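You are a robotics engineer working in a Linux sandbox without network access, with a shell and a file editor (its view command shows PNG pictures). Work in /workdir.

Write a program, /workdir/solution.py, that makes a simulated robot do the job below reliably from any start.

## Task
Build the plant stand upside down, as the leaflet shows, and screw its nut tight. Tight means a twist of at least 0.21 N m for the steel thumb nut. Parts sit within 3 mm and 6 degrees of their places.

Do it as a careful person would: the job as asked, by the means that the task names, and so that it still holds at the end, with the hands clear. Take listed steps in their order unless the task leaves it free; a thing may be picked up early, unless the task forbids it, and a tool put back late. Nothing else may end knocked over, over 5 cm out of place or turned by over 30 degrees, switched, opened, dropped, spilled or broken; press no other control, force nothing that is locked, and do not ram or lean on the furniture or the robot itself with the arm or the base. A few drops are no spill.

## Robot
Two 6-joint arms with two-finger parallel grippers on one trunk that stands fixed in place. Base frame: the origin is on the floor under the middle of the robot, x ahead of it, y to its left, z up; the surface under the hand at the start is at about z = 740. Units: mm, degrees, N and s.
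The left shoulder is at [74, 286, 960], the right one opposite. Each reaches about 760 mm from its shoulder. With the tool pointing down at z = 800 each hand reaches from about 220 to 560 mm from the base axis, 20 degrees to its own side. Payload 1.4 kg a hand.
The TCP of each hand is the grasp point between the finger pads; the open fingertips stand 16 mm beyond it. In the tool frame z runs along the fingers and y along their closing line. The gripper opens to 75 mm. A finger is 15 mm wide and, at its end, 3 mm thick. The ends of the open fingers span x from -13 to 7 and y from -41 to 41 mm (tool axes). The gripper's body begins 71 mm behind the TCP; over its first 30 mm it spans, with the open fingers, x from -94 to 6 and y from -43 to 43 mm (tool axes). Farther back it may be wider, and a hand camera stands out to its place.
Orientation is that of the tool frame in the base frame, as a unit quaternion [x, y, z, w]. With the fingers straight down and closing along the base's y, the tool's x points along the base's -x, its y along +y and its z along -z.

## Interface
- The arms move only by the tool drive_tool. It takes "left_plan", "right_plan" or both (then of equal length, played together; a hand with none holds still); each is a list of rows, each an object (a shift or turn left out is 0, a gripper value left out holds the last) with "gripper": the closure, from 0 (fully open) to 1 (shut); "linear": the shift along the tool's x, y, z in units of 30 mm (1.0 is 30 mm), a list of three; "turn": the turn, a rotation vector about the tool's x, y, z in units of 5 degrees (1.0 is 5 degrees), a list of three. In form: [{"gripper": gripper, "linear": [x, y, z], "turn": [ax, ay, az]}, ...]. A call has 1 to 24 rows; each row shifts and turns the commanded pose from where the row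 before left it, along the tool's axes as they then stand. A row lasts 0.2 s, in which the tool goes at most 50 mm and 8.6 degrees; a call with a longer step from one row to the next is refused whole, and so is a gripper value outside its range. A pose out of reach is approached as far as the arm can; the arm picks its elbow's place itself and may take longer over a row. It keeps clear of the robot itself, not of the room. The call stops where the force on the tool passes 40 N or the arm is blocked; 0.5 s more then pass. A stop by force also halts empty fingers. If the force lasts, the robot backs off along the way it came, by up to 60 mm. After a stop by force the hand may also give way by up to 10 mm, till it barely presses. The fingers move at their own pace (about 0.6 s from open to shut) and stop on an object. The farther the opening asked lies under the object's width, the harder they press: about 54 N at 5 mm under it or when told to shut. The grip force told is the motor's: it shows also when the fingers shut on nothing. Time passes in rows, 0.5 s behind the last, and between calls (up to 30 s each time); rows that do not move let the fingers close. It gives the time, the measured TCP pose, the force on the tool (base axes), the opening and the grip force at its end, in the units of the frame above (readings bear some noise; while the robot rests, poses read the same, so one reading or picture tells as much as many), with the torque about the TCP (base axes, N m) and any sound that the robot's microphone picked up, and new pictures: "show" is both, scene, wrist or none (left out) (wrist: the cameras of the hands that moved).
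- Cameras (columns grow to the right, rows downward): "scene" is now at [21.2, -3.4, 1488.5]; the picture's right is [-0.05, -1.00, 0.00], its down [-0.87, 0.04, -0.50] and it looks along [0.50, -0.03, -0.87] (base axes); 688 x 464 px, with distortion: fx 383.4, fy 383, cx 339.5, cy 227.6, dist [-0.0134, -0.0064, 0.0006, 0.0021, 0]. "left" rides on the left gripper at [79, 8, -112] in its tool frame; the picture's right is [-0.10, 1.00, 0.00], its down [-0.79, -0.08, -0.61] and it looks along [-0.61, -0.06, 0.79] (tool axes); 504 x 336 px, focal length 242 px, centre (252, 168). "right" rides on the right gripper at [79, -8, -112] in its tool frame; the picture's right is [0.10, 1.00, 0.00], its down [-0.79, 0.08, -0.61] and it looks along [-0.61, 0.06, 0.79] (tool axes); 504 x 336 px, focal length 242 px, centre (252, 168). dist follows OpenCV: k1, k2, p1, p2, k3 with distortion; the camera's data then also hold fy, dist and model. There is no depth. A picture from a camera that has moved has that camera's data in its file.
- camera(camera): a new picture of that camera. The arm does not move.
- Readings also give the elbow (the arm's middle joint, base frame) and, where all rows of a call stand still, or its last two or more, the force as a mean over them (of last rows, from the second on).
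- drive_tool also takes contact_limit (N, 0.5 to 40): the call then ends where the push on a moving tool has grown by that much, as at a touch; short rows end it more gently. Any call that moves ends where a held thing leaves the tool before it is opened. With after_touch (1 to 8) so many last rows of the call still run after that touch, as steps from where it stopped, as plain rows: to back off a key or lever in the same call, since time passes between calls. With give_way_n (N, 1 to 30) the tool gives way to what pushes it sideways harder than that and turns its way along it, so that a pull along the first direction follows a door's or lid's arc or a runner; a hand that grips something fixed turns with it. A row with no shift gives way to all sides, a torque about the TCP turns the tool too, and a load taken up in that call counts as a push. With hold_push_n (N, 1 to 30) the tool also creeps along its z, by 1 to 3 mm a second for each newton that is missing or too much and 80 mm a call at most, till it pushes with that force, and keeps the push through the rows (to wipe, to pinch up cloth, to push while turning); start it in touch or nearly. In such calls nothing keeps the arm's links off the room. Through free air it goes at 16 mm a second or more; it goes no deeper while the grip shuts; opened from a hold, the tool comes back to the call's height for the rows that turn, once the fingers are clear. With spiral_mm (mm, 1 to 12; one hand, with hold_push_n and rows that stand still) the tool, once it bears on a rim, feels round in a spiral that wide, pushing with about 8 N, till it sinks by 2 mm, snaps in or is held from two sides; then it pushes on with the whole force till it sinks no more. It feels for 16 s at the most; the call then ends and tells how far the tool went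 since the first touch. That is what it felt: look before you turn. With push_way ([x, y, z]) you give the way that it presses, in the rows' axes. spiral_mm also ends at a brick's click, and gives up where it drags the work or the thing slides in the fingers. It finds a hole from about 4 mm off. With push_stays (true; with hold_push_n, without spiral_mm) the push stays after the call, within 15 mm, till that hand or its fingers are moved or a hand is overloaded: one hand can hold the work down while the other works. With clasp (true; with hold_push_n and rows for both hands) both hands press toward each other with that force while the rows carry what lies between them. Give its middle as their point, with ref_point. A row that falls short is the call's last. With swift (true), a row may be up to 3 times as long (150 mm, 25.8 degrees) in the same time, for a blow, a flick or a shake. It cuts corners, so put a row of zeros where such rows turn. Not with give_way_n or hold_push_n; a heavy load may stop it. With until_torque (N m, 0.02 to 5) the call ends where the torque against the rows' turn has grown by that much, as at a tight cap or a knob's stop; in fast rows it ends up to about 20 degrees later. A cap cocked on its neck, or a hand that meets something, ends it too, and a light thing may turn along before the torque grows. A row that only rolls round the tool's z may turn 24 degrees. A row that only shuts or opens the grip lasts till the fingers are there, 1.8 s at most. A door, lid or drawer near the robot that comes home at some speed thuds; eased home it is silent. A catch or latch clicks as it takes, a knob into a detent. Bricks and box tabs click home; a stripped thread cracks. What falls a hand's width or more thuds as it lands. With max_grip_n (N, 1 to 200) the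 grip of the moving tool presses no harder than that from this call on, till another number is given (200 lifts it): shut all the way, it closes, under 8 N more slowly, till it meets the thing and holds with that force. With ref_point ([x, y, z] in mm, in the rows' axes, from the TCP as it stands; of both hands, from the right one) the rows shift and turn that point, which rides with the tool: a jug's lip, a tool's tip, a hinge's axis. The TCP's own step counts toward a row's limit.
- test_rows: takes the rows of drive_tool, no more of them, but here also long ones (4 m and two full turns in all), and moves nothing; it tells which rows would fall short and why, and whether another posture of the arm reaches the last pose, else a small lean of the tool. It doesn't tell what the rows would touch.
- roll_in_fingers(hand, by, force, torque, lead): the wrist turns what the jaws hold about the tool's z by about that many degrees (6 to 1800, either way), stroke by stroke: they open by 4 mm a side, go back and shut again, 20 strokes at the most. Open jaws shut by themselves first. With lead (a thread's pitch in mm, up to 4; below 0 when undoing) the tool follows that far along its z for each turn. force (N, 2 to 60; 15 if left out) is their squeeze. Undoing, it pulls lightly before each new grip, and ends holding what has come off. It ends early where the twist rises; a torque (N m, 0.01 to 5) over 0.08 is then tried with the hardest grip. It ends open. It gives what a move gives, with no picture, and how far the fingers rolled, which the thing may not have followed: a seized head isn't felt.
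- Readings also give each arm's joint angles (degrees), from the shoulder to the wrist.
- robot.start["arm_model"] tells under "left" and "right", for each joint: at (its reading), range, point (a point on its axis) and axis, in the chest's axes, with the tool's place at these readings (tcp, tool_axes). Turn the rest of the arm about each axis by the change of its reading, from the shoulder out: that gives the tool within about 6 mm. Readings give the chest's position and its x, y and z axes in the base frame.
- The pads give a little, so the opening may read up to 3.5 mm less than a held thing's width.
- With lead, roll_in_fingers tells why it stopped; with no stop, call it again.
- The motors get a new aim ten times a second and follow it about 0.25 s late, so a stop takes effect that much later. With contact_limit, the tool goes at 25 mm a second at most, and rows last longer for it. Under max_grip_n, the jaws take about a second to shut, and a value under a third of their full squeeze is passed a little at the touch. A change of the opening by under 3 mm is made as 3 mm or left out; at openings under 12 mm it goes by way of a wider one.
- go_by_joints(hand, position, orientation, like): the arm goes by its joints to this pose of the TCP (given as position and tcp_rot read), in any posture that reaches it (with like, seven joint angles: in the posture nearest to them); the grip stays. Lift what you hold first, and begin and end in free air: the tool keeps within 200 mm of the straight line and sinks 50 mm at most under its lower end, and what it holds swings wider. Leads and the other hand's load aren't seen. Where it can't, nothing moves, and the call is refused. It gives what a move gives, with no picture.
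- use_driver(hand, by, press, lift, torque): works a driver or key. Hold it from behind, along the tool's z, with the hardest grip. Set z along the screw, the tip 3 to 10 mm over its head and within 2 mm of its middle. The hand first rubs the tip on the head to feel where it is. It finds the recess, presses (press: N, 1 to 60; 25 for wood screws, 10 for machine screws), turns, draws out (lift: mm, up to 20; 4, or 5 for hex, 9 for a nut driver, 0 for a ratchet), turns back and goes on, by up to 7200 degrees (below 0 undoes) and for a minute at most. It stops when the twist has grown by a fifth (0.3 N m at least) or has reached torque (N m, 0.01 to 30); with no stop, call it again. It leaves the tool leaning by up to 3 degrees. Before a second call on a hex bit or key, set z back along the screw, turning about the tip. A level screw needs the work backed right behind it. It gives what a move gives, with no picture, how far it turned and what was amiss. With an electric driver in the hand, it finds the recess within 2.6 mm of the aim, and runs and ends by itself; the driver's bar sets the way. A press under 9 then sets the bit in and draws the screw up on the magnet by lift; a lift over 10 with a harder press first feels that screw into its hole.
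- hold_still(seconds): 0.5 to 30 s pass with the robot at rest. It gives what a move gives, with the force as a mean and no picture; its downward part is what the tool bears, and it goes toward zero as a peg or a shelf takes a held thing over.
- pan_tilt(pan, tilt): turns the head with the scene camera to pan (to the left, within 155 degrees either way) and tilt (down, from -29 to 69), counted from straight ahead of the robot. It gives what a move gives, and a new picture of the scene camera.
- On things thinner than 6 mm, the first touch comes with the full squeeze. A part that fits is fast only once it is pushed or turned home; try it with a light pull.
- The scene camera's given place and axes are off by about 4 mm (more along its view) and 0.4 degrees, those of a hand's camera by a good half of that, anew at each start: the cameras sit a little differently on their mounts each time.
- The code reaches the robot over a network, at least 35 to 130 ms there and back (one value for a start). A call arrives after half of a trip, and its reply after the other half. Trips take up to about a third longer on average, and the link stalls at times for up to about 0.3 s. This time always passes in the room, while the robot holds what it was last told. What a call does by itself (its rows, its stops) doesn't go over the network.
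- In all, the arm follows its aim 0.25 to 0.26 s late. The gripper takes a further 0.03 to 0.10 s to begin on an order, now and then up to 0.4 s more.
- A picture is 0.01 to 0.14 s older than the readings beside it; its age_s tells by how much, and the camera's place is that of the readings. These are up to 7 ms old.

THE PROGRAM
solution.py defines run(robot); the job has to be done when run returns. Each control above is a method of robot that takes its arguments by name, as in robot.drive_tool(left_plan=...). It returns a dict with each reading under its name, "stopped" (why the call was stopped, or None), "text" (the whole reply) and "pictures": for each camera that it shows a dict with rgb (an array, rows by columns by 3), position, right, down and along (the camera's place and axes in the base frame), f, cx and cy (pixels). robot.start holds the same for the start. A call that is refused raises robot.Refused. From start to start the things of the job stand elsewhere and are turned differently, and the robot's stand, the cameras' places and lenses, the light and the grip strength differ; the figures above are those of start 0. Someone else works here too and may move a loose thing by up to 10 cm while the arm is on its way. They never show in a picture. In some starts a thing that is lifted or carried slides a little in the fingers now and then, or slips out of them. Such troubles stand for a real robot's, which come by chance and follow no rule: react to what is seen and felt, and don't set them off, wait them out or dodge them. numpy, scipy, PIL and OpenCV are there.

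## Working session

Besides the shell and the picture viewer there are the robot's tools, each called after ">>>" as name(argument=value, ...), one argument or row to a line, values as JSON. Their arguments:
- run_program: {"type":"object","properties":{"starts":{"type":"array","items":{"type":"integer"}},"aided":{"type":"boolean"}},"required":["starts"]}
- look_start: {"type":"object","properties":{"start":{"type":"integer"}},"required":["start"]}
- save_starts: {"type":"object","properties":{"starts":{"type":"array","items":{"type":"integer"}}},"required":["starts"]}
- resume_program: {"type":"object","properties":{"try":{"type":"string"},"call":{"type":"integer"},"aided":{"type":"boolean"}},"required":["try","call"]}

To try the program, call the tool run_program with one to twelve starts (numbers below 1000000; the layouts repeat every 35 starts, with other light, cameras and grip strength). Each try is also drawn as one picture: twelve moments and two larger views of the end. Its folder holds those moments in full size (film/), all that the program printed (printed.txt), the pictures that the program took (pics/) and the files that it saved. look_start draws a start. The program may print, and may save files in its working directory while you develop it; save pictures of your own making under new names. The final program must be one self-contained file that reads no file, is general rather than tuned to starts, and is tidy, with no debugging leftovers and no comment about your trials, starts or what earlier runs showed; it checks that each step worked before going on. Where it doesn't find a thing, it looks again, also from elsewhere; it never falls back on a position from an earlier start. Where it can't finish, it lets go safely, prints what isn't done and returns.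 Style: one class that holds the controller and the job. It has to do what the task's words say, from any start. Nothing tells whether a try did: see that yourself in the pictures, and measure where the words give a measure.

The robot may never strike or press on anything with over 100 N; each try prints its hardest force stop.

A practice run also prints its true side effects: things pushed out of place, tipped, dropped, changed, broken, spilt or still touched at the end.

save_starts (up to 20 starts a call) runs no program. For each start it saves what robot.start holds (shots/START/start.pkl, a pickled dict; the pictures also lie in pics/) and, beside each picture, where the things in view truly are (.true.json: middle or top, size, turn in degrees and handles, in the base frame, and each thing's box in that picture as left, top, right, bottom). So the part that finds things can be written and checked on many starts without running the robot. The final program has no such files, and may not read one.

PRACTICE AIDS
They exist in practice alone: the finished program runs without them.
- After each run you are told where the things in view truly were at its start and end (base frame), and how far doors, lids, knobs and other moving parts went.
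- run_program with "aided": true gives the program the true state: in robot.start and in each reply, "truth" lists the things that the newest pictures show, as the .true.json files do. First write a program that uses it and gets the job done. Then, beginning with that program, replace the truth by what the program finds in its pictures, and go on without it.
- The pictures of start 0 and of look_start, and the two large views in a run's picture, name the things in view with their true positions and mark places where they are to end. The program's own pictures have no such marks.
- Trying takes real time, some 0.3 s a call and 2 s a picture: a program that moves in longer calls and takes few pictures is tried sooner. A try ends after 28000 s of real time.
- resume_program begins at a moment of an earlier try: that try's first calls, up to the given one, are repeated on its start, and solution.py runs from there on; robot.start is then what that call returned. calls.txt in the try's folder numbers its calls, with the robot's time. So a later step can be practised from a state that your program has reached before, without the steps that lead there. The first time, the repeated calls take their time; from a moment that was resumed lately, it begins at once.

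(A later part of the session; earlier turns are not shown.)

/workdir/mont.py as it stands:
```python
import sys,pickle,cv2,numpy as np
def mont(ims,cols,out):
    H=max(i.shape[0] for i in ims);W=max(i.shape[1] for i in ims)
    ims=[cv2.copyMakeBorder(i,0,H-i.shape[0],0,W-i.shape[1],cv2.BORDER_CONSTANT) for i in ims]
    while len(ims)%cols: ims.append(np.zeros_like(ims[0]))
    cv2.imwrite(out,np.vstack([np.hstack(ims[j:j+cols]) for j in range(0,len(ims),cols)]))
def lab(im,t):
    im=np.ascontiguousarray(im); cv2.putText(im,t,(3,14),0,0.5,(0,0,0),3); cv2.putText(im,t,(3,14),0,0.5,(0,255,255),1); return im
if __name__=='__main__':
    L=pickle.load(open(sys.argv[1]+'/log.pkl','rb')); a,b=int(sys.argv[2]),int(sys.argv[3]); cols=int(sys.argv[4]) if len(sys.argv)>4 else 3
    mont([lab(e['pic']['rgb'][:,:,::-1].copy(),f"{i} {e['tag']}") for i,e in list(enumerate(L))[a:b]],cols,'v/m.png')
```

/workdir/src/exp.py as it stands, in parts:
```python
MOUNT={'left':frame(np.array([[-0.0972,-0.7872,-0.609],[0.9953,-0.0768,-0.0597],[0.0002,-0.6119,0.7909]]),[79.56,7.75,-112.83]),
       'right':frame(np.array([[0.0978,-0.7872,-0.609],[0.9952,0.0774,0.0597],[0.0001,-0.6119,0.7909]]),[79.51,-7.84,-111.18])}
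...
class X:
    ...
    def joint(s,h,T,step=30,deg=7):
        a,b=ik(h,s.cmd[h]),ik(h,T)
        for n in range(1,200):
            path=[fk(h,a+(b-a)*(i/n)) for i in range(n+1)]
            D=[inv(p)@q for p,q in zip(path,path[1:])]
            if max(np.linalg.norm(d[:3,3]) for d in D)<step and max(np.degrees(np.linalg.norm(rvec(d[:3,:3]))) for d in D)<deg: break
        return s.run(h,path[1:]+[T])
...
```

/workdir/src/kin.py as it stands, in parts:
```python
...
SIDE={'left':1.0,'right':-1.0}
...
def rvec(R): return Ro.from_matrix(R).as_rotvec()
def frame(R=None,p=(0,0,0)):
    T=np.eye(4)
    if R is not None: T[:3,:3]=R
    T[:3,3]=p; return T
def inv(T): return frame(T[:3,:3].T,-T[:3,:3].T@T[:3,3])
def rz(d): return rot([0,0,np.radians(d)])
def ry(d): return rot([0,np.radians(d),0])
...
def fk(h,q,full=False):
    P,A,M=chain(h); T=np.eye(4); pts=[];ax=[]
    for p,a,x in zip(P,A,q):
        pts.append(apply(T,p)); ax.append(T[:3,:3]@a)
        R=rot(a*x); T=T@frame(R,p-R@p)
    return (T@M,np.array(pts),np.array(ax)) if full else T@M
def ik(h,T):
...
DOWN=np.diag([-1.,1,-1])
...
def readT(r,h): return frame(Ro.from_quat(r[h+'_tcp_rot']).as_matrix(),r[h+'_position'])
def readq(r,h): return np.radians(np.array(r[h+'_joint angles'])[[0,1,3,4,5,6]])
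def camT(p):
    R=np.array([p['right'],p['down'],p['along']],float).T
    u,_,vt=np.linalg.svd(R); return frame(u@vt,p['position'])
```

```bash
cd /workdir; python truth.py; cat shots/0/pics/000_scene.true.json | head -c 3500; ls shots/0 shots/0/pics runs/009_start36
```

```text
 0 top(475,-70,z752,-90) cl(290,-24,z752,-125) pil(392,184,z752,80) pl(538,86,z752,-5) nut(360,305,z752,-73) LH(434,-324,z752,-90) PH(515,220,z752,-90) B(435,-70,z740,-90)  
 1 top(527,-132,z752,-89) cl(362,-39,z752,-89) pil(495,291,z740,13) pl(588,36,z752,-110) nut(467,123,z752,-59) LH(490,-387,z752,-89) PH(563,158,z752,-89)  
 2 top(408,170,z752,179) cl(322,342,z752,107) pl(549,199,z752,-90) nut(423,411,z752,-17) LH(477,-225,z752,-90) PH(559,319,z752,-90) B(478,29,z740,-90)  
 3 top(308,-13,z752,109) cl(234,193,z752,6) pil(424,371,z752,72) pl(521,17,z752,66) nut(269,338,z752,-119) LH(397,-261,z752,-87) PH(446,287,z752,-87) B(383,-7,z740,-87)  {'plant stand leaflet'}
 4 top(425,80,z752,-90) cl(264,267,z752,-180) pil(347,347,z747,10 T86) pl(533,266,z752,-85) nut(396,496,z740,-96) LH(384,-174,z752,-90) PH(465,370,z752,-90) B(385,80,z740,-90)  
 5 top(525,80,z752,-90) cl(399,293,z752,29) pil(598,449,z752,134) pl(605,246,z752,-56) nut(510,496,z740,-80) LH(484,-174,z752,-90) PH(565,370,z752,-90) B(485,80,z740,-90)  
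 6 top(428,40,z752,-90) cl(289,215,z752,-114) pil(457,552,z735,60 T86) pl(498,219,z752,63) nut(264,382,z752,-124) LH(385,-213,z752,-90) PH(470,330,z752,-90) B(388,41,z740,-90)  {'plant stand leaflet'}
 7 top(529,-15,z752,-89) cl(353,108,z752,-96) pil(376,335,z752,36) pl(537,134,z752,-21) nut(355,242,z752,82) LH(493,-270,z752,-89) PH(564,275,z752,-89) B(489,-16,z740,-89)  
 8 top(475,-20,z752,-90) cl(331,53,z752,-68) pil(444,390,z737,45 T93) pl(541,133,z752,80) nut(553,357,z752,43) LH(434,-274,z752,-90) PH(515,270,z752,-90) B(435,-20,z740,-90)  
 9 top(530,42,z752,-89) cl(370,214,z752,-163) pl(618,181,z752,-13) nut(396,284,z752,-103) LH(493,-212,z752,-89) PH(565,333,z752,-89) B(490,42,z740,-89)  
10 top(527,0,z752,-92) cl(386,100,z752,-74) pil(385,288,z752,26) pl(597,143,z752,-11) nut(485,353,z752,-138) LH(479,-253,z752,-92) PH(574,289,z752,-92) B(487,1,z740,-92)  
11 top(478,-74,z752,-89) cl(300,53,z752,83) pil(403,374,z740,-179 T90) pl(484,114,z752,43) nut(428,252,z752,60) LH(442,-329,z752,-89) PH(513,217,z752,-89) B(438,-75,z740,-89)  
12 top(525,30,z752,-90) cl(359,234,z752,-1) pil(585,200,z747,87 T86) pl(630,193,z752,66) nut(502,418,z752,40) LH(484,-224,z752,-90) PH(565,320,z752,-90) B(485,30,z740,-90)  
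13 top(528,-14,z752,-90) cl(329,152,z752,-82) pil(529,342,z752,-54) pl(601,126,z752,-114) nut(417,383,z752,-77) LH(488,-268,z752,-90) PH(568,276,z752,-90) B(488,-14,z740,-90)  
14 top(343,-124,z752,104) cl(371,101,z752,136) pil(459,377,z735,-96 T86) pl(504,-114,z752,-10) nut(302,282,z752,-157) LH(428,-360,z752,-90) PH(509,185,z752,-90) B(429,-106,z740,-90)  
15 top(427,59,z752,-90) cl(250,271,z752,-104) pil(472,452,z752,-59) pl(456,229,z752,-90) nut(336,437,z752,-95) LH(388,-195,z752,-90) PH(465,350,z752,-90) B(387,59,z740,-90)  {'plant stand leaflet'}
16 top(346,9,z752,-66) cl(280,302,z752,-92) pil(448,349,z752,87) pl(543,-77,z752,18) nut(360,379,z752,30) LH(427,-253,z752,-91) PH(515,289,z752,-91) B(431,1,z740,-91)  
17 top(525,40,z752,-87) cl(361,205,z752,122) pil(602,395,z752,132) pl(582,204,z752,-92) nut(369,402,z752,-29) LH(495,-215,z752,-87) PH(552,332,z752,-87) B(485,38,z740,-87)  
18 top(478,45,z752,-89) cl(301,223,z752,-3) pil(438,403,z752,157) pl(583,179,z752,-89) nut(310,355,z752,82) LH(444,-210,z752,-89) PH(511,336,z752,-89) B(438,44,z740,-89)  
19 top(526,23,z752,-89) cl(326,75,z752,-95) pil(432,356,z747,-74 T86) pl(547,179,z752,-23) nut(439,313,z752,153) LH(489,-232,z752,-89) PH(561,314,z752,-89) B(486,22,z740,-89)  
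20 top(429,-37,z752,-89) cl(258,11,z752,-115) pil(332,197,z747,96 T86) pl(522,136,z752,34) nut(486,331,z752,20) LH(391,-291,z752,-89) PH(465,254,z752,-89) B(389,-37,z740,-89)  {'plant stand leaflet'}
21 top(305,-43,z752,-131) cl(301,178,z752,-117) pil(481,336,z752,29) pl(511,128,z752,134) nut(389,211,z752,154) LH(402,-301,z752,-90) PH(483,243,z752,-90) B(403,-47,z740,-90)  {'plant stand leaflet'}
22 top(525,30,z752,-90) cl(374,86,z752,-76) pil(542,382,z752,-108) pl(614,190,z752,129) nut(432,443,z734,108 T36) LH(484,-224,z752,-90) PH(565,320,z752,-90) B(485,30,z740,-90)  
23 top(530,-76,z752,-91) cl(371,20,z752,-58) pil(452,351,z740,30) pl(625,75,z752,-116) nut(375,203,z752,-162) LH(483,-329,z752,-91) PH(576,213,z752,-91)  
24 top(425,30,z752,-90) cl(288,194,z752,-166) pil(320,374,z752,139) pl(512,189,z752,-123) nut(439,409,z752,3) LH(384,-224,z752,-90) PH(465,320,z752,-90) B(385,30,z740,-90)  {'plant stand leaflet'}
25 top(527,8,z752,-88) cl(368,-27,z752,91) pil(476,234,z752,-76) pl(613,177,z752,114) nut(404,362,z752,78) LH(494,-248,z752,-88) PH(557,299,z752,-88) B(487,6,z740,-88)  
26 top(352,45,z752,172) cl(334,254,z752,-37) pil(479,309,z752,-126) pl(588,202,z752,170) nut(585,414,z752,-31) LH(458,-209,z752,-91) PH(545,334,z752,-91) B(462,44,z740,-91)  
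27 top(303,-47,z752,-83) cl(327,193,z752,-89) pil(278,436,z735,-64 T86) pl(512,-50,z752,-159) nut(258,291,z752,129) LH(394,-280,z752,-89) PH(466,265,z752,-89) B(391,-26,z740,-89)  {'plant stand leaflet'}
28 top(351,-43,z752,68) cl(353,166,z752,-174) pil(447,260,z752,89) pl(512,12,z752,-175) nut(363,271,z752,-123) LH(434,-297,z752,-90) PH(518,246,z752,-90) B(436,-43,z740,-90)  {'plant stand leaflet'}
29 top(349,92,z752,94) cl(393,286,z752,113) pil(471,478,z732,-169 T93) pl(542,131,z752,14) nut(310,435,z752,-61) LH(414,-183,z752,-92) PH(516,357,z752,-92) B(425,71,z740,-92)  
30 top(426,-68,z752,-83) cl(294,-88,z752,-87) pil(285,135,z752,71) pl(448,77,z752,-87) nut(289,242,z752,-53) LH(396,-350,z752,-87) PH(453,197,z752,-87) B(386,-96,z740,-87)  {'plant stand leaflet'}
31 top(475,-20,z752,-90) cl(333,189,z752,-149) pil(579,243,z752,-3) pl(555,129,z752,-40) nut(432,401,z740,151) LH(434,-274,z752,-90) PH(515,270,z752,-90) B(435,-20,z740,-90)  {'plant stand leaflet'}
32 top(272,-401,z752,-136) cl(204,-226,z752,-41) pil(434,-11,z752,86) pl(446,-320,z752,-25) nut(507,-96,z752,-68) LH(60,-546,z752,-136) PH(510,-230,z752,-136) B(245,-372,z740,-136)  {'plant stand leaflet'}
33 top(525,30,z752,-90) cl(370,181,z752,-78) pil(371,398,z752,-111) pl(608,200,z752,-142) nut(359,310,z752,-37) LH(484,-224,z752,-90) PH(565,320,z752,-90) B(485,30,z740,-90)  
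34 top(525,30,z752,-90) cl(478,237,z752,83) pil(498,380,z752,-101) pl(635,172,z752,-8) nut(364,315,z752,-10) LH(484,-224,z752,-90) PH(565,320,z752,-90) B(485,30,z740,-90)  
{('leg holder', (234.0, 86.0, 32.0)), ('brass leg plate', (60.0, 60.0, 12.0)), ('steel thumb nut', (30.0, 30.0, 17.0)), ('plant stand board', (800.0, 320.0, 12.0)), ('pillar holder', (90.0, 90.0, 22.0)), ('curved walnut leg', (100.0, 14.0, 96.0)), ('plant stand leaflet', (420.0, 193.0, 265.0)), ('round stand top', (174.0, 174.0, 173.0)), ('turned pillar', (48.0, 48.0, 127.0)), ('maple cleat', (130.0, 44.0, 18.0))}
0 [267.7, 60.4, 977.4] [239.1, -492.7, 975.0] [-2.9, 60.0] [  21.2   -3.4 1488.5] 383.4 242.2 [-0.1, -0.1, 959.8]
1 [291.0, 415.2, 975.0] [218.5, -501.0, 1030.0] [-7.8, 54.3] [  26.9  -10.  1495.5] 306.0 242.2 [0.1, 0.1, 960.0]
2 [311.9, 243.0, 976.0] [293.1, -411.5, 975.4] [-8.0, 54.4] [  26.8  -10.1 1495.4] 293.8 242.2 [-0.0, 0.1, 959.9]
3 [304.4, 137.7, 976.6] [306.8, -127.2, 976.0] [3.3, 64.7] [  15.6    3.5 1483.2] 368.4 242.2 [0.2, 0.0, 959.9]
4 [272.0, 193.6, 1031.2] [297.5, -406.8, 972.4] [22.4, 68.8] [   6.1   21.5 1479.1] 300.7 242.2 [-0.1, -0.1, 959.9]
5 [331.5, 213.9, 976.0] [292.5, -416.9, 974.2] [6.5, 59.7] [  21.2    7.7 1488.9] 289.8 242.2 [-0.1, 0.1, 960.1]
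6 [355.4, 225.7, 975.5] [289.3, -423.3, 973.0] [3.9, 56.4] [  25.1    4.7 1492.8] 310.0 242.2 [0.0, 0.0, 960.0]
7 [260.2, 83.2, 1013.5] [259.0, -466.8, 974.0] [6.6, 56.7] [  24.5    8.2 1492.4] 345.1 242.2 [-0.1, 0.2, 959.9]
8 [307.2, 124.5, 976.3] [265.9, -463.5, 1013.4] [3.3, 58.0] [  23.4    4.  1490.9] 287.6 242.2 [0.1, 0.0, 959.9]
9 [342.9, 194.4, 976.4] [273.3, -446.1, 1017.8] [-2.8, 57.6] [  23.9   -3.4 1491.4] 330.0 242.2 [0.1, -0.2, 960.0]
10 [301.3, 141.5, 976.6] [267.0, -459.1, 974.4] [4.8, 58.2] [  23.1    5.8 1490.5] 370.5 242.2 [0.0, 0.0, 960.0]
11 [317.2, 100.6, 977.1] [245.3, -483.0, 974.8] [-1.8, 58.7] [  22.8   -2.2 1490.1] 372.3 242.2 [0.0, 0.0, 960.2]
12 [300.1, 145.7, 976.4] [275.5, -447.7, 974.3] [-2.6, 58.5] [  22.8   -3.1 1490.2] 293.3 242.2 [-0.1, 0.0, 959.9]
13 [307.5, 133.2, 977.2] [267.1, -457.3, 974.9] [-2.9, 57.1] [  24.4   -3.6 1491.9] 343.5 242.2 [0.0, -0.0, 960.0]
14 [264.4, 73.6, 976.5] [230.5, -502.3, 976.0] [-1.7, 62.9] [  17.8   -1.9 1485.2] 322.8 242.2 [0.0, -0.2, 960.0]
15 [340.6, 244.0, 976.5] [293.9, -415.9, 974.6] [9.4, 60.3] [  20.1   10.9 1488.2] 335.5 242.2 [-0.0, -0.1, 960.0]
16 [295.9, 157.4, 976.6] [273.0, -446.8, 1005.4] [-1.0, 62.9] [ 1.7800e+01 -1.2000e+00  1.4851e+03] 348.5 242.2 [0.0, 0.1, 959.9]
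17 [286.4, 169.9, 1003.5] [280.7, -436.2, 1016.7] [4.4, 55.8] [  25.8    5.5 1493.5] 312.6 242.2 [0.0, -0.2, 959.8]
18 [348.7, 259.1, 976.7] [314.7, -109.6, 976.3] [9.8, 58.1] [  22.5   11.8 1490.8] 330.6 242.2 [0.2, 0.0, 960.0]
19 [253.5, 101.1, 1015.8] [272.3, -452.2, 974.6] [17.7, 62.0] [  15.8   19.7 1486.1] 292.3 242.2 [-0.1, 0.2, 960.1]
20 [308.7, 124.5, 974.9] [293.5, -156.8, 976.5] [-9.9, 62.3] [  17.6  -11.1 1485.9] 300.7 242.2 [-0.0, -0.1, 960.1]
21 [317.9, 99.7, 976.8] [303.0, -137.3, 1002.5] [-4.3, 65.1] [  14.9   -4.6 1482.8] 366.7 242.2 [-0.1, -0.1, 960.0]
22 [293.0, 159.9, 1028.2] [282.0, -438.1, 997.8] [16.3, 52.5] [  26.3   21.2 1497.8] 326.8 242.2 [-0.0, -0.0, 960.0]
23 [278.1, 440.6, 975.6] [244.5, -487.9, 975.2] [9.5, 56.4] [  24.3   11.8 1492.8] 295.5 242.2 [0.0, -0.1, 960.0]
24 [333.6, 212.2, 976.3] [282.7, -434.3, 973.6] [5.8, 59.5] [  21.5    6.9 1489.1] 303.3 242.2 [-0.1, -0.2, 960.2]
25 [306.4, 130.9, 1014.5] [265.5, -456.8, 1005.3] [14.3, 52.5] [  27.    18.5 1497.8] 315.0 242.2 [-0.0, -0.1, 959.8]
26 [298.8, 153.2, 976.9] [320.0, -99.9, 975.6] [7.8, 60.5] [  20.     9.  1487.9] 297.7 242.2 [0.0, -0.0, 960.1]
27 [315.1, 108.2, 976.9] [294.5, -157.3, 1025.5] [5.3, 64.8] [  15.3    5.7 1483.1] 300.1 242.2 [0.0, -0.1, 959.9]
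28 [273.0, 443.8, 975.2] [342.7, -197.2, 976.1] [0.7, 62.7] [1.8100e+01 7.0000e-01 1.4855e+03] 326.4 242.2 [-0.0, -0.1, 960.1]
29 [304.3, 250.2, 976.0] [295.9, -407.7, 974.8] [6.7, 57.8] [  23.3    8.1 1491.1] 377.5 242.2 [0.0, 0.1, 960.1]
30 [270.9, 26.1, 977.2] [323.2, -227.5, 976.3] [-20.3, 53.6] [  23.7  -25.8 1496.5] 291.2 242.2 [-0.0, 0.1, 960.0]
31 [298.3, 148.1, 976.4] [314.5, -108.9, 976.1] [3.1, 58.3] [  23.2    3.8 1490.6] 372.1 242.2 [-0.0, 0.1, 959.9]
32 [271.7, -22.7, 977.5] [85.4, -641.1, 977.9] [-44.6, 60.7] [ 1.3000e+00 -4.6700e+01  1.4876e+03] 331.7 242.2 [0.2, -0.2, 959.9]
33 [297.5, 152.2, 1013.2] [276.0, -443.6, 974.4] [7.2, 53.7] [  27.5    9.3 1496.3] 325.2 242.2 [-0.0, -0.0, 959.9]
34 [292.3, 161.2, 976.8] [274.9, -446.4, 974.8] [1.7, 55.0] [  26.8    2.1 1494.6] 354.2 242.2 [-0.1, 0.1, 960.1]
{"time_s": 0.0, "things": [{"name": "round stand top", "centre": [475.0, -70.0, 839.0], "size": [174.0, 174.0, 173.0], "yaw": -90.0, "tilt": 0, "foot_top_z": [752.0, 925.0], "box": [324, 161, 397, 246]}, {"name": "maple cleat", "centre": [290.0, -24.0, 761.0], "size": [130.0, 44.0, 18.0], "yaw": -125.0, "tilt": 0, "foot_top_z": [752.0, 770.0], "box": [307, 264, 375, 318]}, {"name": "turned pillar", "centre": [392.0, 184.0, 815.0], "size": [48.0, 48.0, 127.0], "yaw": 80.0, "tilt": 0, "foot_top_z": [752.0, 879.0], "box": [209, 208, 245, 256]}, {"name": "curved walnut leg", "centre": [459.0, -240.0, 810.0], "size": [100.0, 14.0, 96.0], "yaw": 0.0, "tilt": 0, "foot_top_z": [761.0, 858.0], "box": [434, 167, 446, 228]}, {"name": "curved walnut leg", "centre": [459.0, -296.0, 810.0], "size": [100.0, 14.0, 96.0], "yaw": 0.0, "tilt": 0, "foot_top_z": [761.0, 858.0], "box": [459, 166, 474, 227]}, {"name": "curved walnut leg", "centre": [459.0, -352.0, 810.0], "size":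 [100.0, 14.0, 96.0], "yaw": 0.0, "tilt": 0, "foot_top_z": [761.0, 858.0], "box": [485, 165, 501, 226]}, {"name": "curved walnut leg", "centre": [459.0, -408.0, 810.0], "size": [100.0, 14.0, 96.0], "yaw": 0.0, "tilt": 1, "foot_top_z": [761.0, 858.0], "box": [510, 165, 528, 225]}, {"name": "brass leg plate", "centre": [538.0, 86.0, 758.0], "size": [60.0, 60.0, 12.0], "yaw": -5.0, "tilt": 0, "foot_top_z": [752.0, 764.0]}, {"name": "steel thumb nut", "centre": [360.0, 305.0, 760.0], "size": [30.0, 30.0, 17.0], "yaw": -73.0, "tilt": 0, "foot_top_z": [752.0, 769.0], "box": [169, 257, 186, 273]}, {"name": "plant stand board", "centre": [435.0, -70.0, 746.0], "size": [800.0, 320.0, 12.0], "yaw": -90.0, "tilt": 0, "foot_top_z": [740.0, 752.0], "box": [160, 164, 564, 309]}, {"name": "leg holder", "centre": [434.0, -324.0, 768.0], "size": [234.0, 86.0, 32.0], "yaw": -90.0, "tilt": 0, "foot_top_z": [752.0, 784.0], "box": [418, 205, 537, 243]}, {"name": "pillar holder", "centre": [515.0, 220.0, 763.0], "size": [90.0, 90.0, 22.0], "yaw": -90.0, "tilt": 0, "foot_top_z": [752.0, 774.0], "box": [205, 185, 236, 220]}]}runs/009_start36:
calls.txt
film
film.png
log.pkl
pics
printed.txt
rec.pkl
solution.py

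shots/0:
pics
start.pkl

shots/0/pics:
000_left.json
000_left.png
000_left.true.json
000_right.json
000_right.png
000_right.true.json
000_scene.json
000_scene.png
000_scene.true.json
```

View /workdir/start0/pics/000_scene.png

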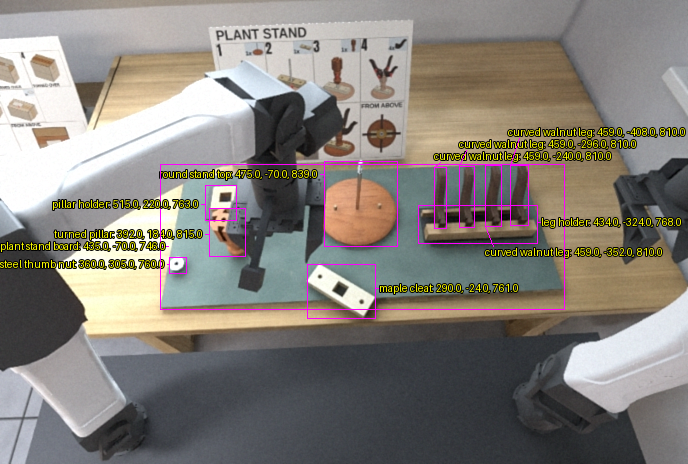

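```bash
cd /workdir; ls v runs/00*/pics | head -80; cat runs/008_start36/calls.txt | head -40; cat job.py
```

```text
runs/002_start1/pics:
000_left.json
000_left.png
000_right.json
000_right.png
000_scene.json
000_scene.png

runs/004_start1/pics:
000_left.json
000_left.png
000_right.json
000_right.png
000_scene.json
000_scene.png
060_left.json
060_left.png
064_left.json
064_left.png

runs/005_start14/pics:
000_left.json
000_left.png
000_right.json
000_right.png
000_scene.json
000_scene.png

runs/006_start1/pics:
000_left.json
000_left.png
000_right.json
000_right.png
000_scene.json
000_scene.png
001_scene.json
001_scene.png
003_left.json
003_left.png
005_left.json
005_left.png
008_left.json
008_left.png
010_left.json
010_left.png
013_left.json
013_left.png
015_left.json
015_left.png
017_left.json
017_left.png
020_left.json
020_left.png
022_left.json
022_left.png
024_left.json
024_left.png
027_left.json
027_left.png
029_left.json
029_left.png
031_left.json
031_left.png
033_left.json
033_left.png
036_left.json
036_left.png
038_left.json
038_left.png
041_left.json
041_left.png
043_left.json
043_left.png
046_right.json
046_right.png
048_right.json
048_right.png
050_right.json
050_right.png
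053_right.json
1 1.4 s drive_tool
2 5.0 s drive_tool
3 6.4 s drive_tool
4 6.5 s camera
5 7.8 s drive_tool
6 7.9 s camera
7 9.4 s drive_tool
8 9.5 s camera
9 10.3 s drive_tool
10 11.1 s drive_tool
11 11.9 s drive_tool
12 12.0 s camera
13 12.8 s drive_tool
14 13.6 s drive_tool
15 13.7 s camera
16 14.5 s drive_tool
17 15.4 s drive_tool
18 15.5 s camera
19 16.3 s drive_tool
20 17.1 s drive_tool
21 17.9 s drive_tool
22 19.5 s drive_tool
23 19.6 s camera
24 21.4 s drive_tool
25 24.2 s drive_tool
26 24.3 s camera
27 24.4 s camera
28 26.4 s drive_tool
29 30.7 s drive_tool
30 30.7 s camera
31 32.0 s drive_tool
32 32.1 s camera
33 34.7 s drive_tool
34 34.8 s camera
35 38.5 s drive_tool
36 38.6 s camera
37 43.6 s drive_tool
38 48.3 s drive_tool
39 48.4 s camera
40 51.8 s drive_tool
def run(robot):
    s=X(robot); rng=np.random.default_rng(1); rec=[]
    def note(h): rec.append((h,s.cmd[h].copy(),readT(s.r,h),s.r[h+'_ft_force'],s.r[h+'_ft_torque'])); pickle.dump(rec,open('rec.pkl','wb'))
    for h,P,az in (('left',[520,150,780],-10),('right',[500,-270,790],10)):
        T0=s.view(h,P,230,az,22); s.joint(h,T0); note(h); s.snap(h,'base')
        for k in range(12):
            d=np.r_[rng.normal(size=3)*4,rng.normal(size=3)*1.5]
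            s.line(h,T0@frame(rot(np.radians(d[3:])),d[:3])); note(h); s.snap(h,'small')
        for k in range(50):
            d=np.r_[rng.normal(size=3),rng.normal(size=3)*.3]*rng.choice([1,2,6])
            s.line(h,T0@frame(rot(np.radians(d[3:])),d[:3])); note(h)
        n=0
        while n<16:
            T=s.view(h,np.array(P)+rng.uniform([-120,-90,0],[20,90,0]),rng.uniform(300,380),rng.uniform(-110,110),rng.uniform(-15,35),roll=rng.uniform(-30,30))
            low=min(apply(T,[[0,41,16],[0,-41,16],[-94,43,-71],[-94,-43,-71],[95,0,-100]])[:,2])
            if margin(h,T)<6 or low<945 or T[0,3]>520: continue
            if n==0: s.line(h,frame(T0[:3,:3],T0[:3,3]+[-30,0,90]))
            s.joint(h,T); note(h); s.snap(h,'big'); n+=1
        s.joint(h,frame(DOWN,[280,420*SIDE[h],980]))
```

```bash
cd /workdir; python mont.py runs/008_start36 0 16 4
```

```text
(no output)
```

View /workdir/v/m.png

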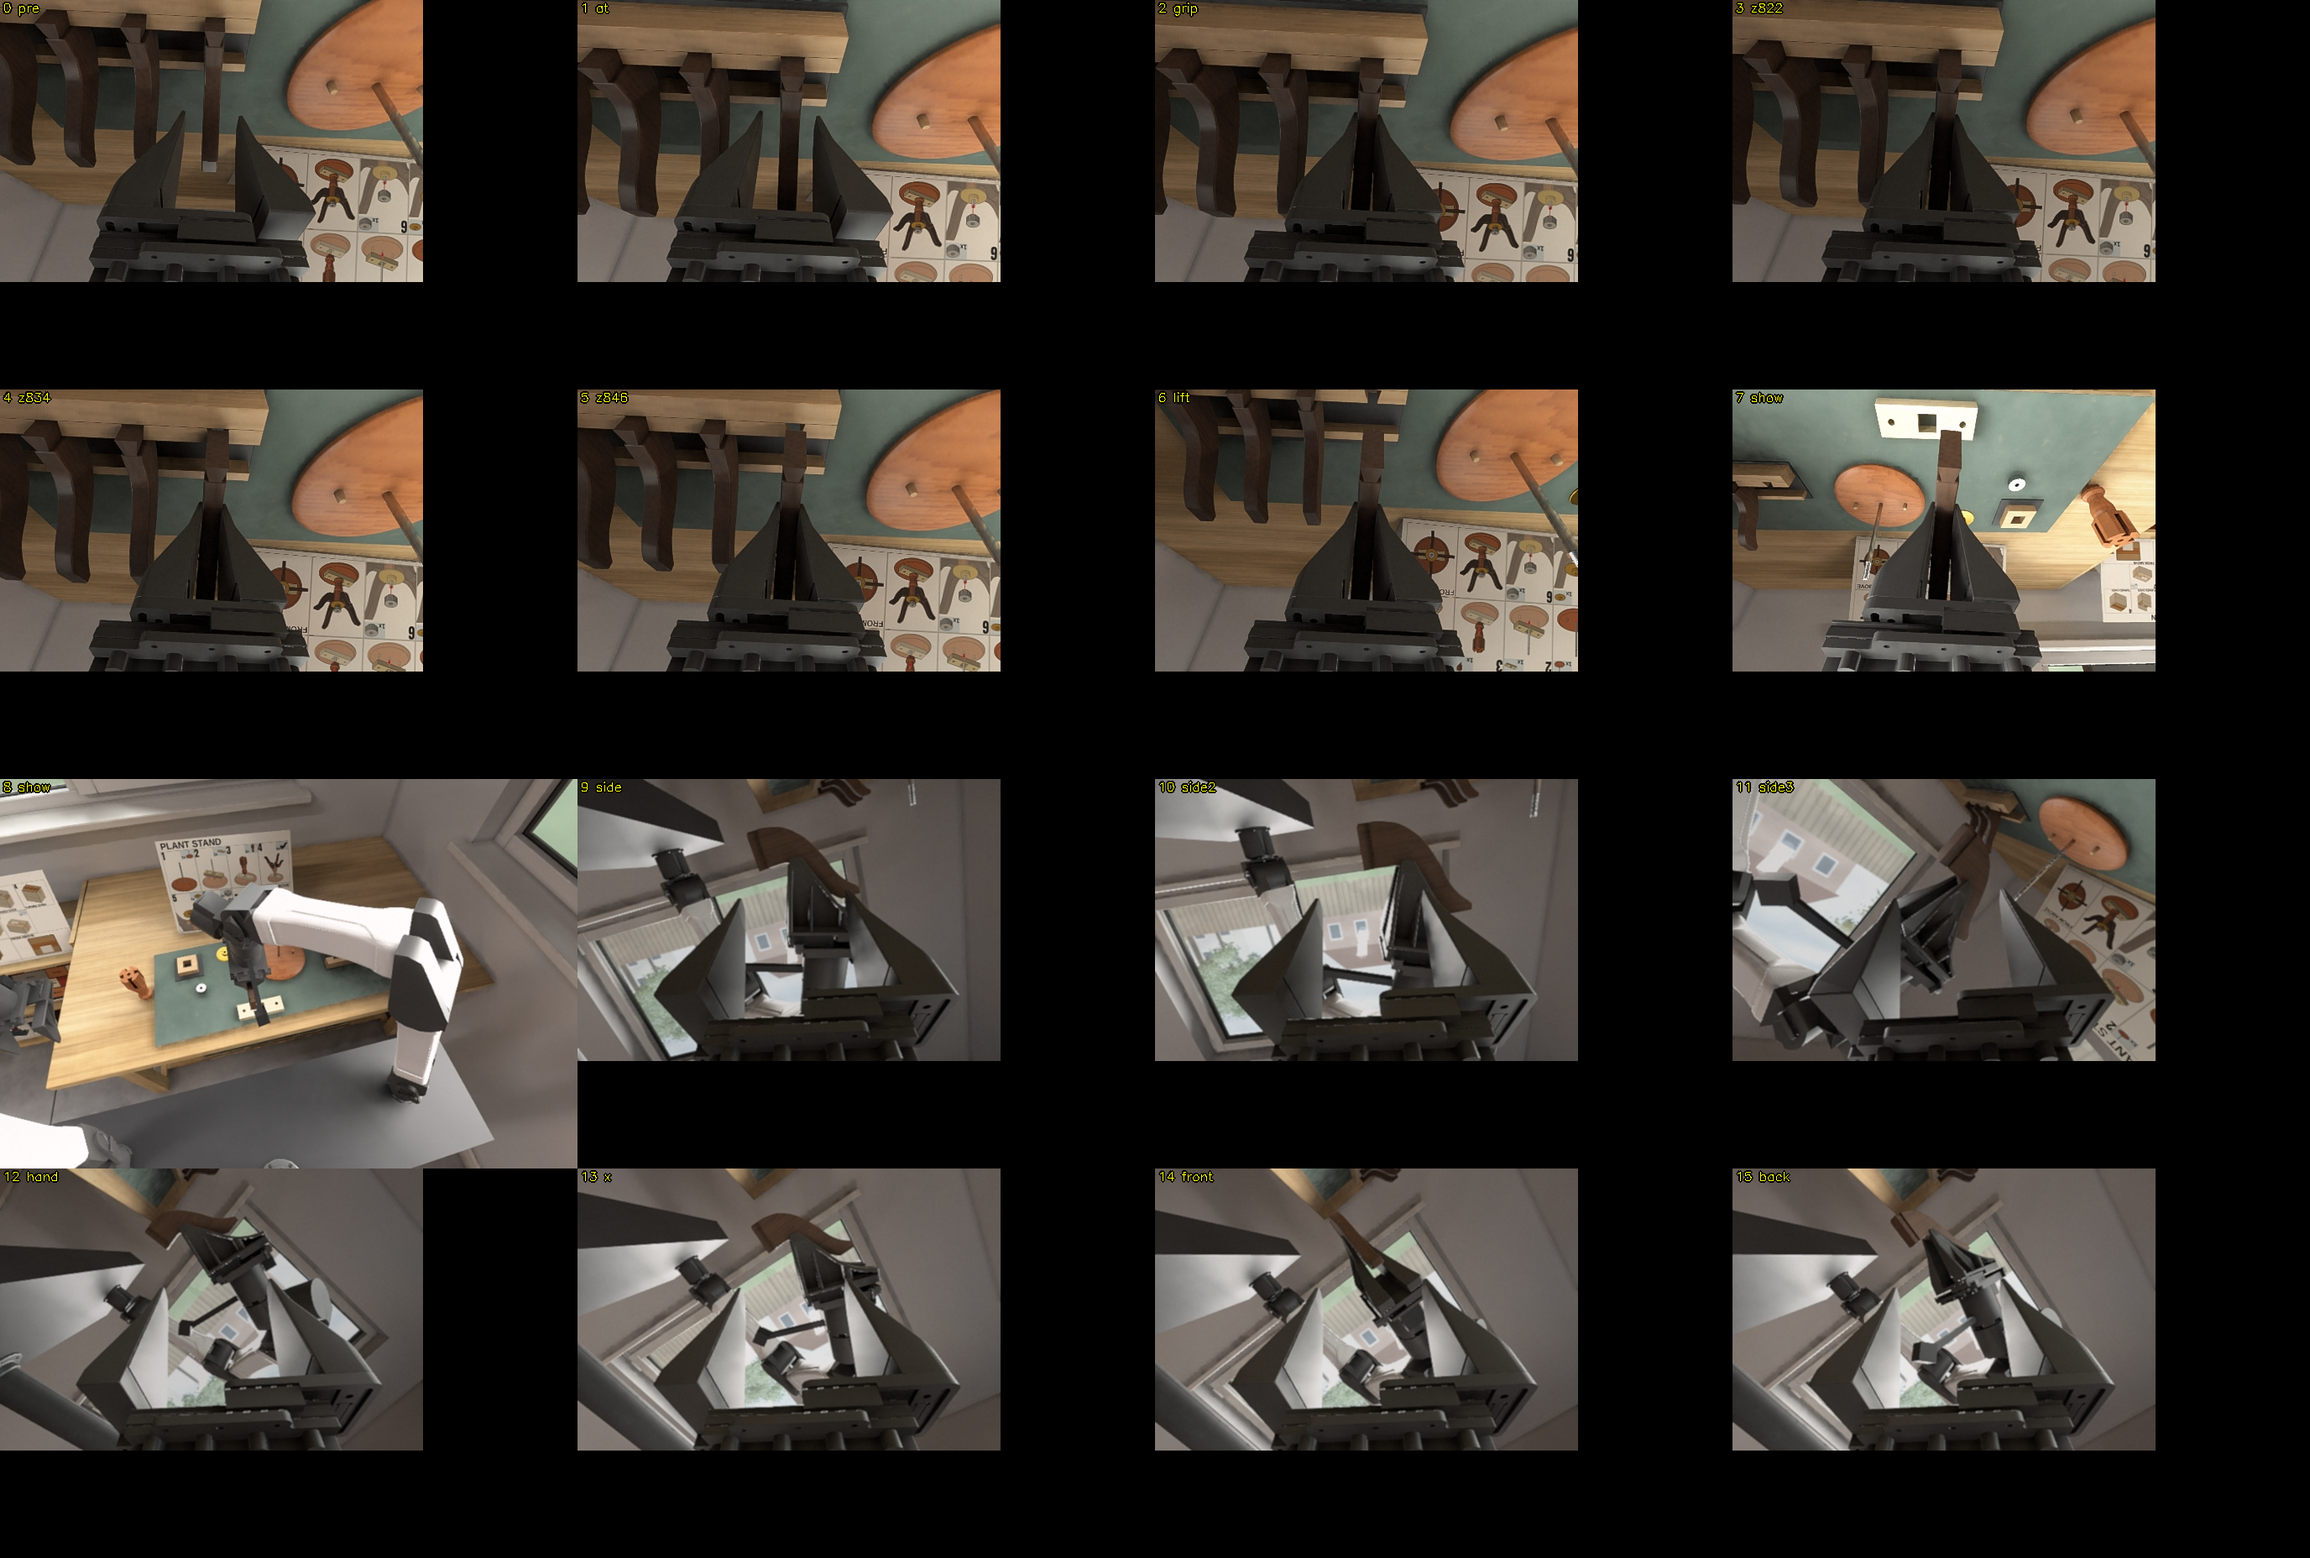

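```bash
cd /workdir; cat > job.py <<'E'
def run(robot):
    s=X(robot); rng=np.random.default_rng(1); rec=[]; h='right'
    def note(tag): rec.append((tag,np.degrees(ik(h,s.cmd[h])),np.degrees(ik(h,readT(s.r,h))),s.r[h+'_ft_force'],s.r[h+'_ft_torque'],s.r['clock'])); pickle.dump(rec,open('rec.pkl','wb'))
    s.joint('left',frame(DOWN,[250,480,1000]))
    T0=frame(rz(42)@ry(-20)@DOWN,[420,20,980]); s.joint(h,T0); note('start'); q0=ik(h,T0); q=q0.copy()
    for i in range(3): s.run(h,[T0]); note('rest')
    for sg,n in((1,25),(-1,35),(1,30)):
        for i in range(n): q=q+np.radians(.05)*sg; s.run(h,[fk(h,q)]); note('stair')
    f=np.radians([.15,.42,.29,.25,.21,.19])
    for amp,per,n in((2,2,22),(3,2,22),(2,1,22),(4,1,22)):
        for k in range(8):
            q=q0+np.radians(rng.normal(size=6)*.4)
            s.run(h,[fk(h,q+f*amp*(1-i/n)*(-1)**(i//per)) for i in range(n)]+[fk(h,q)]); note('dither%d%d'%(amp,per))
    for k in range(16):
        a=ik(h,s.cmd[h]); q=q0+np.radians(rng.choice([-1,1],6)*rng.uniform(.5,1.2,6)); n=[1,12][k%2]
        s.run(h,[fk(h,a+(q-a)*(i+1)/n) for i in range(n)]); note('ramp%d'%n)
    print(s.r['text'])
E
cat src/kin.py src/exp.py job.py > solution.py
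```

```text
(no output)
```

>>> run_program(
  starts=[40],
)

```text
start 40: the program ran to its end; ended at 275 s after 143 calls; force stops 0; side effects: none; picture: runs/010_start40/film.png
truly, at the start (base frame, mm): round stand top middle [525.0, 80.0, 839.0], turned -90.0 degrees; maple cleat middle [399.0, 293.0, 761.0], turned 29.0 degrees; turned pillar middle [598.0, 449.0, 815.0], turned 134.0 degrees; curved walnut leg middle [509.0, -90.0, 810.0], turned 0.0 degrees; curved walnut leg middle [509.0, -146.0, 810.0], turned 0.0 degrees; curved walnut leg middle [509.0, -202.0, 810.0], turned 0.0 degrees; curved walnut leg middle [509.0, -258.0, 810.0], turned 0.0 degrees; brass leg plate middle [605.0, 246.0, 758.0], turned -56.0 degrees; steel thumb nut middle [510.0, 496.0, 748.0], turned -80.0 degrees; plant stand board middle [485.0, 80.0, 746.0], turned -90.0 degrees; pillar holder middle [565.0, 370.0, 763.0], turned -90.0 degrees; leg holder middle [484.0, -174.0, 768.0], turned -90.0 degrees
truly, at the end (base frame, mm): round stand top middle [525.0, 80.0, 839.0], turned -90.0 degrees; maple cleat middle [399.0, 293.0, 761.0], turned 29.0 degrees; turned pillar middle [598.0, 449.0, 815.0], turned 134.0 degrees; curved walnut leg middle [509.0, -90.0, 810.0], turned 0.0 degrees; curved walnut leg middle [509.0, -146.0, 810.0], turned 0.0 degrees; curved walnut leg middle [509.0, -202.0, 810.0], turned 0.0 degrees; curved walnut leg middle [509.0, -258.0, 810.0], turned 0.0 degrees; brass leg plate middle [605.0, 246.0, 758.0], turned -56.0 degrees; steel thumb nut middle [510.0, 496.0, 748.0], turned -80.0 degrees; plant stand board middle [485.0, 80.0, 746.0], turned -90.0 degrees; leg holder middle [484.0, -174.0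, 768.0], turned -90.0 degrees; plant stand leaflet middle [784.0, 49.0, 873.0], turned -90.0 degrees; pillar holder middle [565.0, 370.0, 763.0], turned -90.0 degrees
clock: 274.6
left_position: [249.9, 480.0, 1002.5]
left_tcp_rot: [-0.002, 1.0, 0.002, 0.0]
left_ft_force: [0.0, -0.1, -0.4]
left_ft_torque: [0.06, 0.03, 0.0]
left_finger_gap: 75.0
left_gripper_force: 0.2
left_joint angles: [-37.5, 5.1, 0.0, 94.1, 80.7, 90.1, -37.3]
left_elbow: [95.0, 326.0, 1223.1]
right_position: [416.5, 25.0, 976.2]
right_tcp_rot: [-0.368, 0.914, 0.064, 0.157]
right_ft_force: [1.9, 1.4, 1.0]
right_ft_torque: [0.0, -0.07, 0.01]
right_finger_gap: 75.0
right_gripper_force: 0.1
right_joint angles: [42.3, 42.8, 0.0, 46.3, 71.3, 89.4, -1.4]
right_elbow: [207.8, -166.0, 1153.9]
right joints allow a turn about the tool's z of: [120.0, -120.0]
chest position: [0.1, 0.0, 960.1]
chest axes: [[1.0, 0.0, 0.0], [0.0, 1.0, 0.0], [0.0, 0.0, 1.0]]
head pan, tilt: [17.3, 55.8]
```

```bash
cd /workdir; cat > plot.py <<'E'
import cv2,numpy as np
def plot(panels,out='v/p.png',cols=3,W=520,H=300):
    ims=[]
    for title,curves in panels:
        im=np.full((H,W,3),255,np.uint8); A=np.concatenate([np.c_[x,y] for x,y in curves]); lo,hi=A.min(0),A.max(0)+1e-9
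        for i,(x,y) in enumerate(curves):
            P=((np.c_[x,y]-lo)/(hi-lo)*[W-30,-(H-45)]+[15,H-12]).astype(np.int32); c=[(200,0,0),(0,0,220),(0,150,0),(0,140,200),(150,0,150),(0,0,0)][i%6]
            cv2.polylines(im,[P],False,c,1,cv2.LINE_AA)
            for p in P: cv2.circle(im,tuple(map(int,p)),2,c,-1)
        cv2.putText(im,f'{title} x {lo[0]:.2f}..{hi[0]:.2f} y {lo[1]:.2f}..{hi[1]:.2f}',(5,16),0,.5,(0,0,0),1); ims.append(im)
    while len(ims)%cols: ims.append(np.full((H,W,3),255,np.uint8))
    cv2.imwrite(out,np.vstack([np.hstack(ims[j:j+cols]) for j in range(0,len(ims),cols)]))
E
python -c "
import pickle,numpy as np
from plot import plot
np.set_printoptions(precision=2,suppress=True,linewidth=170)
R=pickle.load(open('runs/010_start40/rec.pkl','rb'))
S=[r for r in R if r[0] in('start','rest','stair')]; C=np.array([r[1] for r in S]);Q=np.array([r[2] for r in S])
plot([('J%d'%(j+1),[(C[:,j]-C[0,j],Q[:,j]-C[0,j])]) for j in range(6)])
for t in ('dither22','dither32','dither21','dither41','ramp1','ramp12'):
    E=np.array([r[2]-r[1] for r in R if r[0]==t]); print(t,E.mean(0),E.std(0))
for a,b in zip(R[-16:],R[-17:]): print(a[0],np.sign(a[1]-b[1]),a[2]-a[1],np.array(a[3]))
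"
```

```text
dither22 [-0.01 -0.38  0.82 -0.24 -0.02 -0.06] [0.06 0.19 0.42 0.26 0.05 0.1 ]
dither32 [ 0.01 -0.26  0.51 -0.11  0.09  0.07] [0.08 0.26 0.69 0.41 0.07 0.13]
dither21 [ 0.04  0.   -0.16  0.32  0.12 -0.07] [0.06 0.2  0.23 0.13 0.07 0.09]
dither41 [ 0.1  -0.12  0.12  0.19  0.13 -0.06] [0.08 0.16 0.51 0.32 0.1  0.11]
ramp1 [ 0.13 -0.17  0.24 -0.02  0.27  0.09] [0.33 0.47 0.68 0.47 0.25 0.22]
ramp12 [ 0.13 -0.21  0.58 -0.18  0.22 -0.04] [0.12 0.19 0.33 0.22 0.3  0.1 ]
ramp1 [-1. -1.  1. -1.  1. -1.] [ 0.25  0.59 -0.52  0.82 -0.26  0.3 ] [-7.5 -4.8 -3.5]
ramp12 [-1.  1. -1.  1. -1.  1.] [ 0.3  -0.22  0.24 -0.17  0.33  0.18] [-0.5  1.5  0.7]
ramp1 [ 1.  1.  1. -1.  1.  1.] [ 0.22 -0.35  0.06  0.02  0.24  0.11] [7.2 7.1 3.9]
ramp12 [ 1. -1. -1. -1. -1.  1.] [ 0.08 -0.23  0.76 -0.1   0.44 -0.01] [1.7 1.4 0.5]
ramp1 [-1. -1.  1.  1. -1. -1.] [ 0.41 -0.33  1.28 -0.73  0.49  0.13] [-3.7 -3.2 -4.4]
ramp12 [ 1.  1. -1. -1.  1.  1.] [-0.05 -0.45  1.08 -0.4  -0.04 -0.03] [-6.9 -7.  -5.5]
ramp1 [-1.  1. -1.  1. -1. -1.] [ 0.42 -0.72  0.84 -0.23  0.6   0.39] [-1.2  0.3  0.4]
ramp12 [ 1. -1. -1. -1.  1.  1.] [ 0.24 -0.03  0.96 -0.47  0.34 -0.1 ] [1.8 0.1 1.1]
ramp1 [ 1.  1.  1. -1. -1. -1.] [-0.12 -0.76  0.82 -0.55  0.2   0.21] [3.1 2.1 2.7]
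ramp12 [-1. -1. -1. -1. -1.  1.] [ 0.19  0.18 -0.01  0.24  0.51 -0.03] [-8.9 -6.3 -4.9]
ramp1 [ 1.  1. -1.  1. -1.  1.] [-0.44  0.08 -0.92  0.48  0.17 -0.37] [-5.5 -5.5 -3.3]
ramp12 [-1.  1. -1. -1.  1. -1.] [ 0.22 -0.35  0.5  -0.15 -0.21 -0.05] [-6.3 -7.  -3.9]
ramp1 [-1. -1.  1.  1. -1.  1.] [ 0.51  0.45  0.15 -0.01  0.45 -0.12] [4.1 3.9 1.2]
ramp12 [-1.  1.  1. -1.  1. -1.] [ 0.08 -0.23  0.51 -0.03 -0.21 -0.21] [-0.2  0.5  0.3]
ramp1 [ 1.  1. -1. -1. -1. -1.] [-0.23 -0.36  0.18  0.    0.27  0.04] [-6.6 -6.2 -3.8]
ramp12 [ 1.  1. -1.  1. -1. -1.] [-0.04 -0.36  0.6  -0.4   0.58 -0.04] [1.9 1.4 1. ]
```

View /workdir/v/p.png

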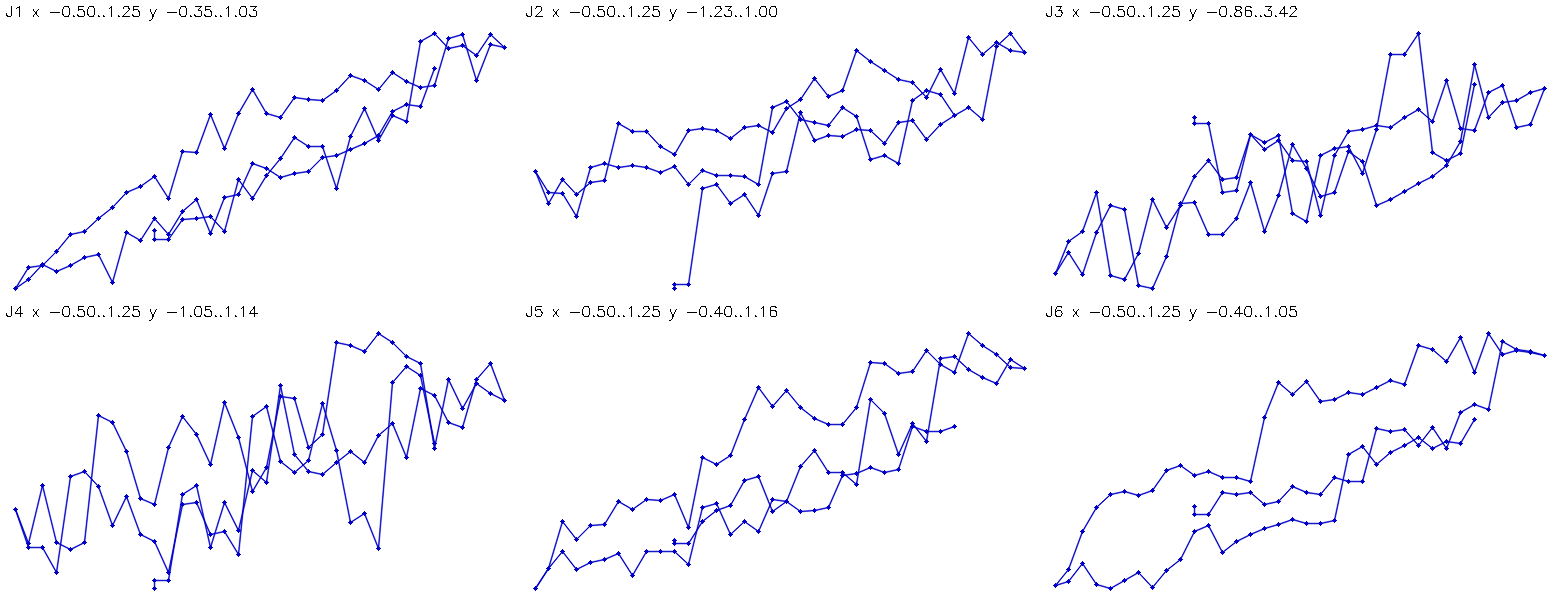

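```bash
cd /workdir; python -c "
import pickle,numpy as np
from plot import plot
exec(open('src/kin.py').read()+open('src/exp.py').read())
np.set_printoptions(precision=2,suppress=True,linewidth=170)
R=pickle.load(open('runs/010_start40/rec.pkl','rb'))
S=[r for r in R if r[0] in('start','rest','stair')]; h='right'
C=[fk(h,np.radians(r[1])) for r in S];Q=[fk(h,np.radians(r[2])) for r in S]; T0=C[0]
def v(T): D=inv(T0)@T; return np.r_[D[:3,3],np.degrees(rvec(D[:3,:3]))]
C=np.array([v(T) for T in C]);Q=np.array([v(T) for T in Q]); n=np.arange(len(C))
plot([(a,[(n,C[:,j]),(n,Q[:,j])]) for j,a in enumerate(['x','y','z','rx','ry','rz'])])
print([r[5] for r in S[:12]])
for st in (36,71):
  L=pickle.load(open(f'runs/009_start{st}/log.pkl','rb'))
  for h in SIDE:
    E=[e for e in L if e['cam']==h and e['tag'] in('base','small')]
    print('ik(read)-joints',np.std([np.degrees(ik(h,readT(e['r'],h))-readq(e['r'],h)) for e in E],0),'ik(cam)-joints',np.std([np.degrees(ik(h,camT(e['pic'])@inv(MOUNT[h]))-readq(e['r'],h)) for e in E],0))
print({k:v for k,v in E[0]['pic'].items() if k not in('rgb','img')}, E[0]['r'].keys())
"
```

```text
[7.8, 8.5, 9.3, 10.1, 10.8, 11.6, 12.3, 13.1, 13.9, 14.7, 15.7, 16.4]
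ik(read)-joints [0.03 0.04 0.07 0.07 0.05 0.06] ik(cam)-joints [0.02 0.06 0.05 0.06 0.1  0.04]
ik(read)-joints [0.03 0.06 0.07 0.06 0.05 0.05] ik(cam)-joints [0.04 0.06 0.06 0.05 0.06 0.05]
ik(read)-joints [0.02 0.06 0.08 0.09 0.06 0.06] ik(cam)-joints [0.05 0.05 0.05 0.05 0.04 0.04]
ik(read)-joints [0.04 0.06 0.08 0.08 0.06 0.08] ik(cam)-joints [0.06 0.03 0.07 0.05 0.03 0.03]
{'position': array([ 351.4, -304.3,  965.3]), 'right': array([-0.27,  0.96, -0.04]), 'down': array([0.49, 0.17, 0.86]), 'along': array([ 0.83,  0.21, -0.51]), 'f': 242.2, 'cx': 252.0, 'cy': 168.0, 'age_s': 0.066} dict_keys(['stopped', 'text', 'clock', 'left_position', 'left_tcp_rot', 'left_ft_force', 'left_ft_torque', 'left_finger_gap', 'left_gripper_force', 'left_joint angles', 'left_elbow', 'right_position', 'right_tcp_rot', 'right_ft_force', 'right_ft_torque', 'right_finger_gap', 'right_gripper_force', 'right_joint angles', 'right_elbow', "right joints allow a turn about the tool's z of", 'chest position', 'chest axes', 'head pan, tilt'])
```

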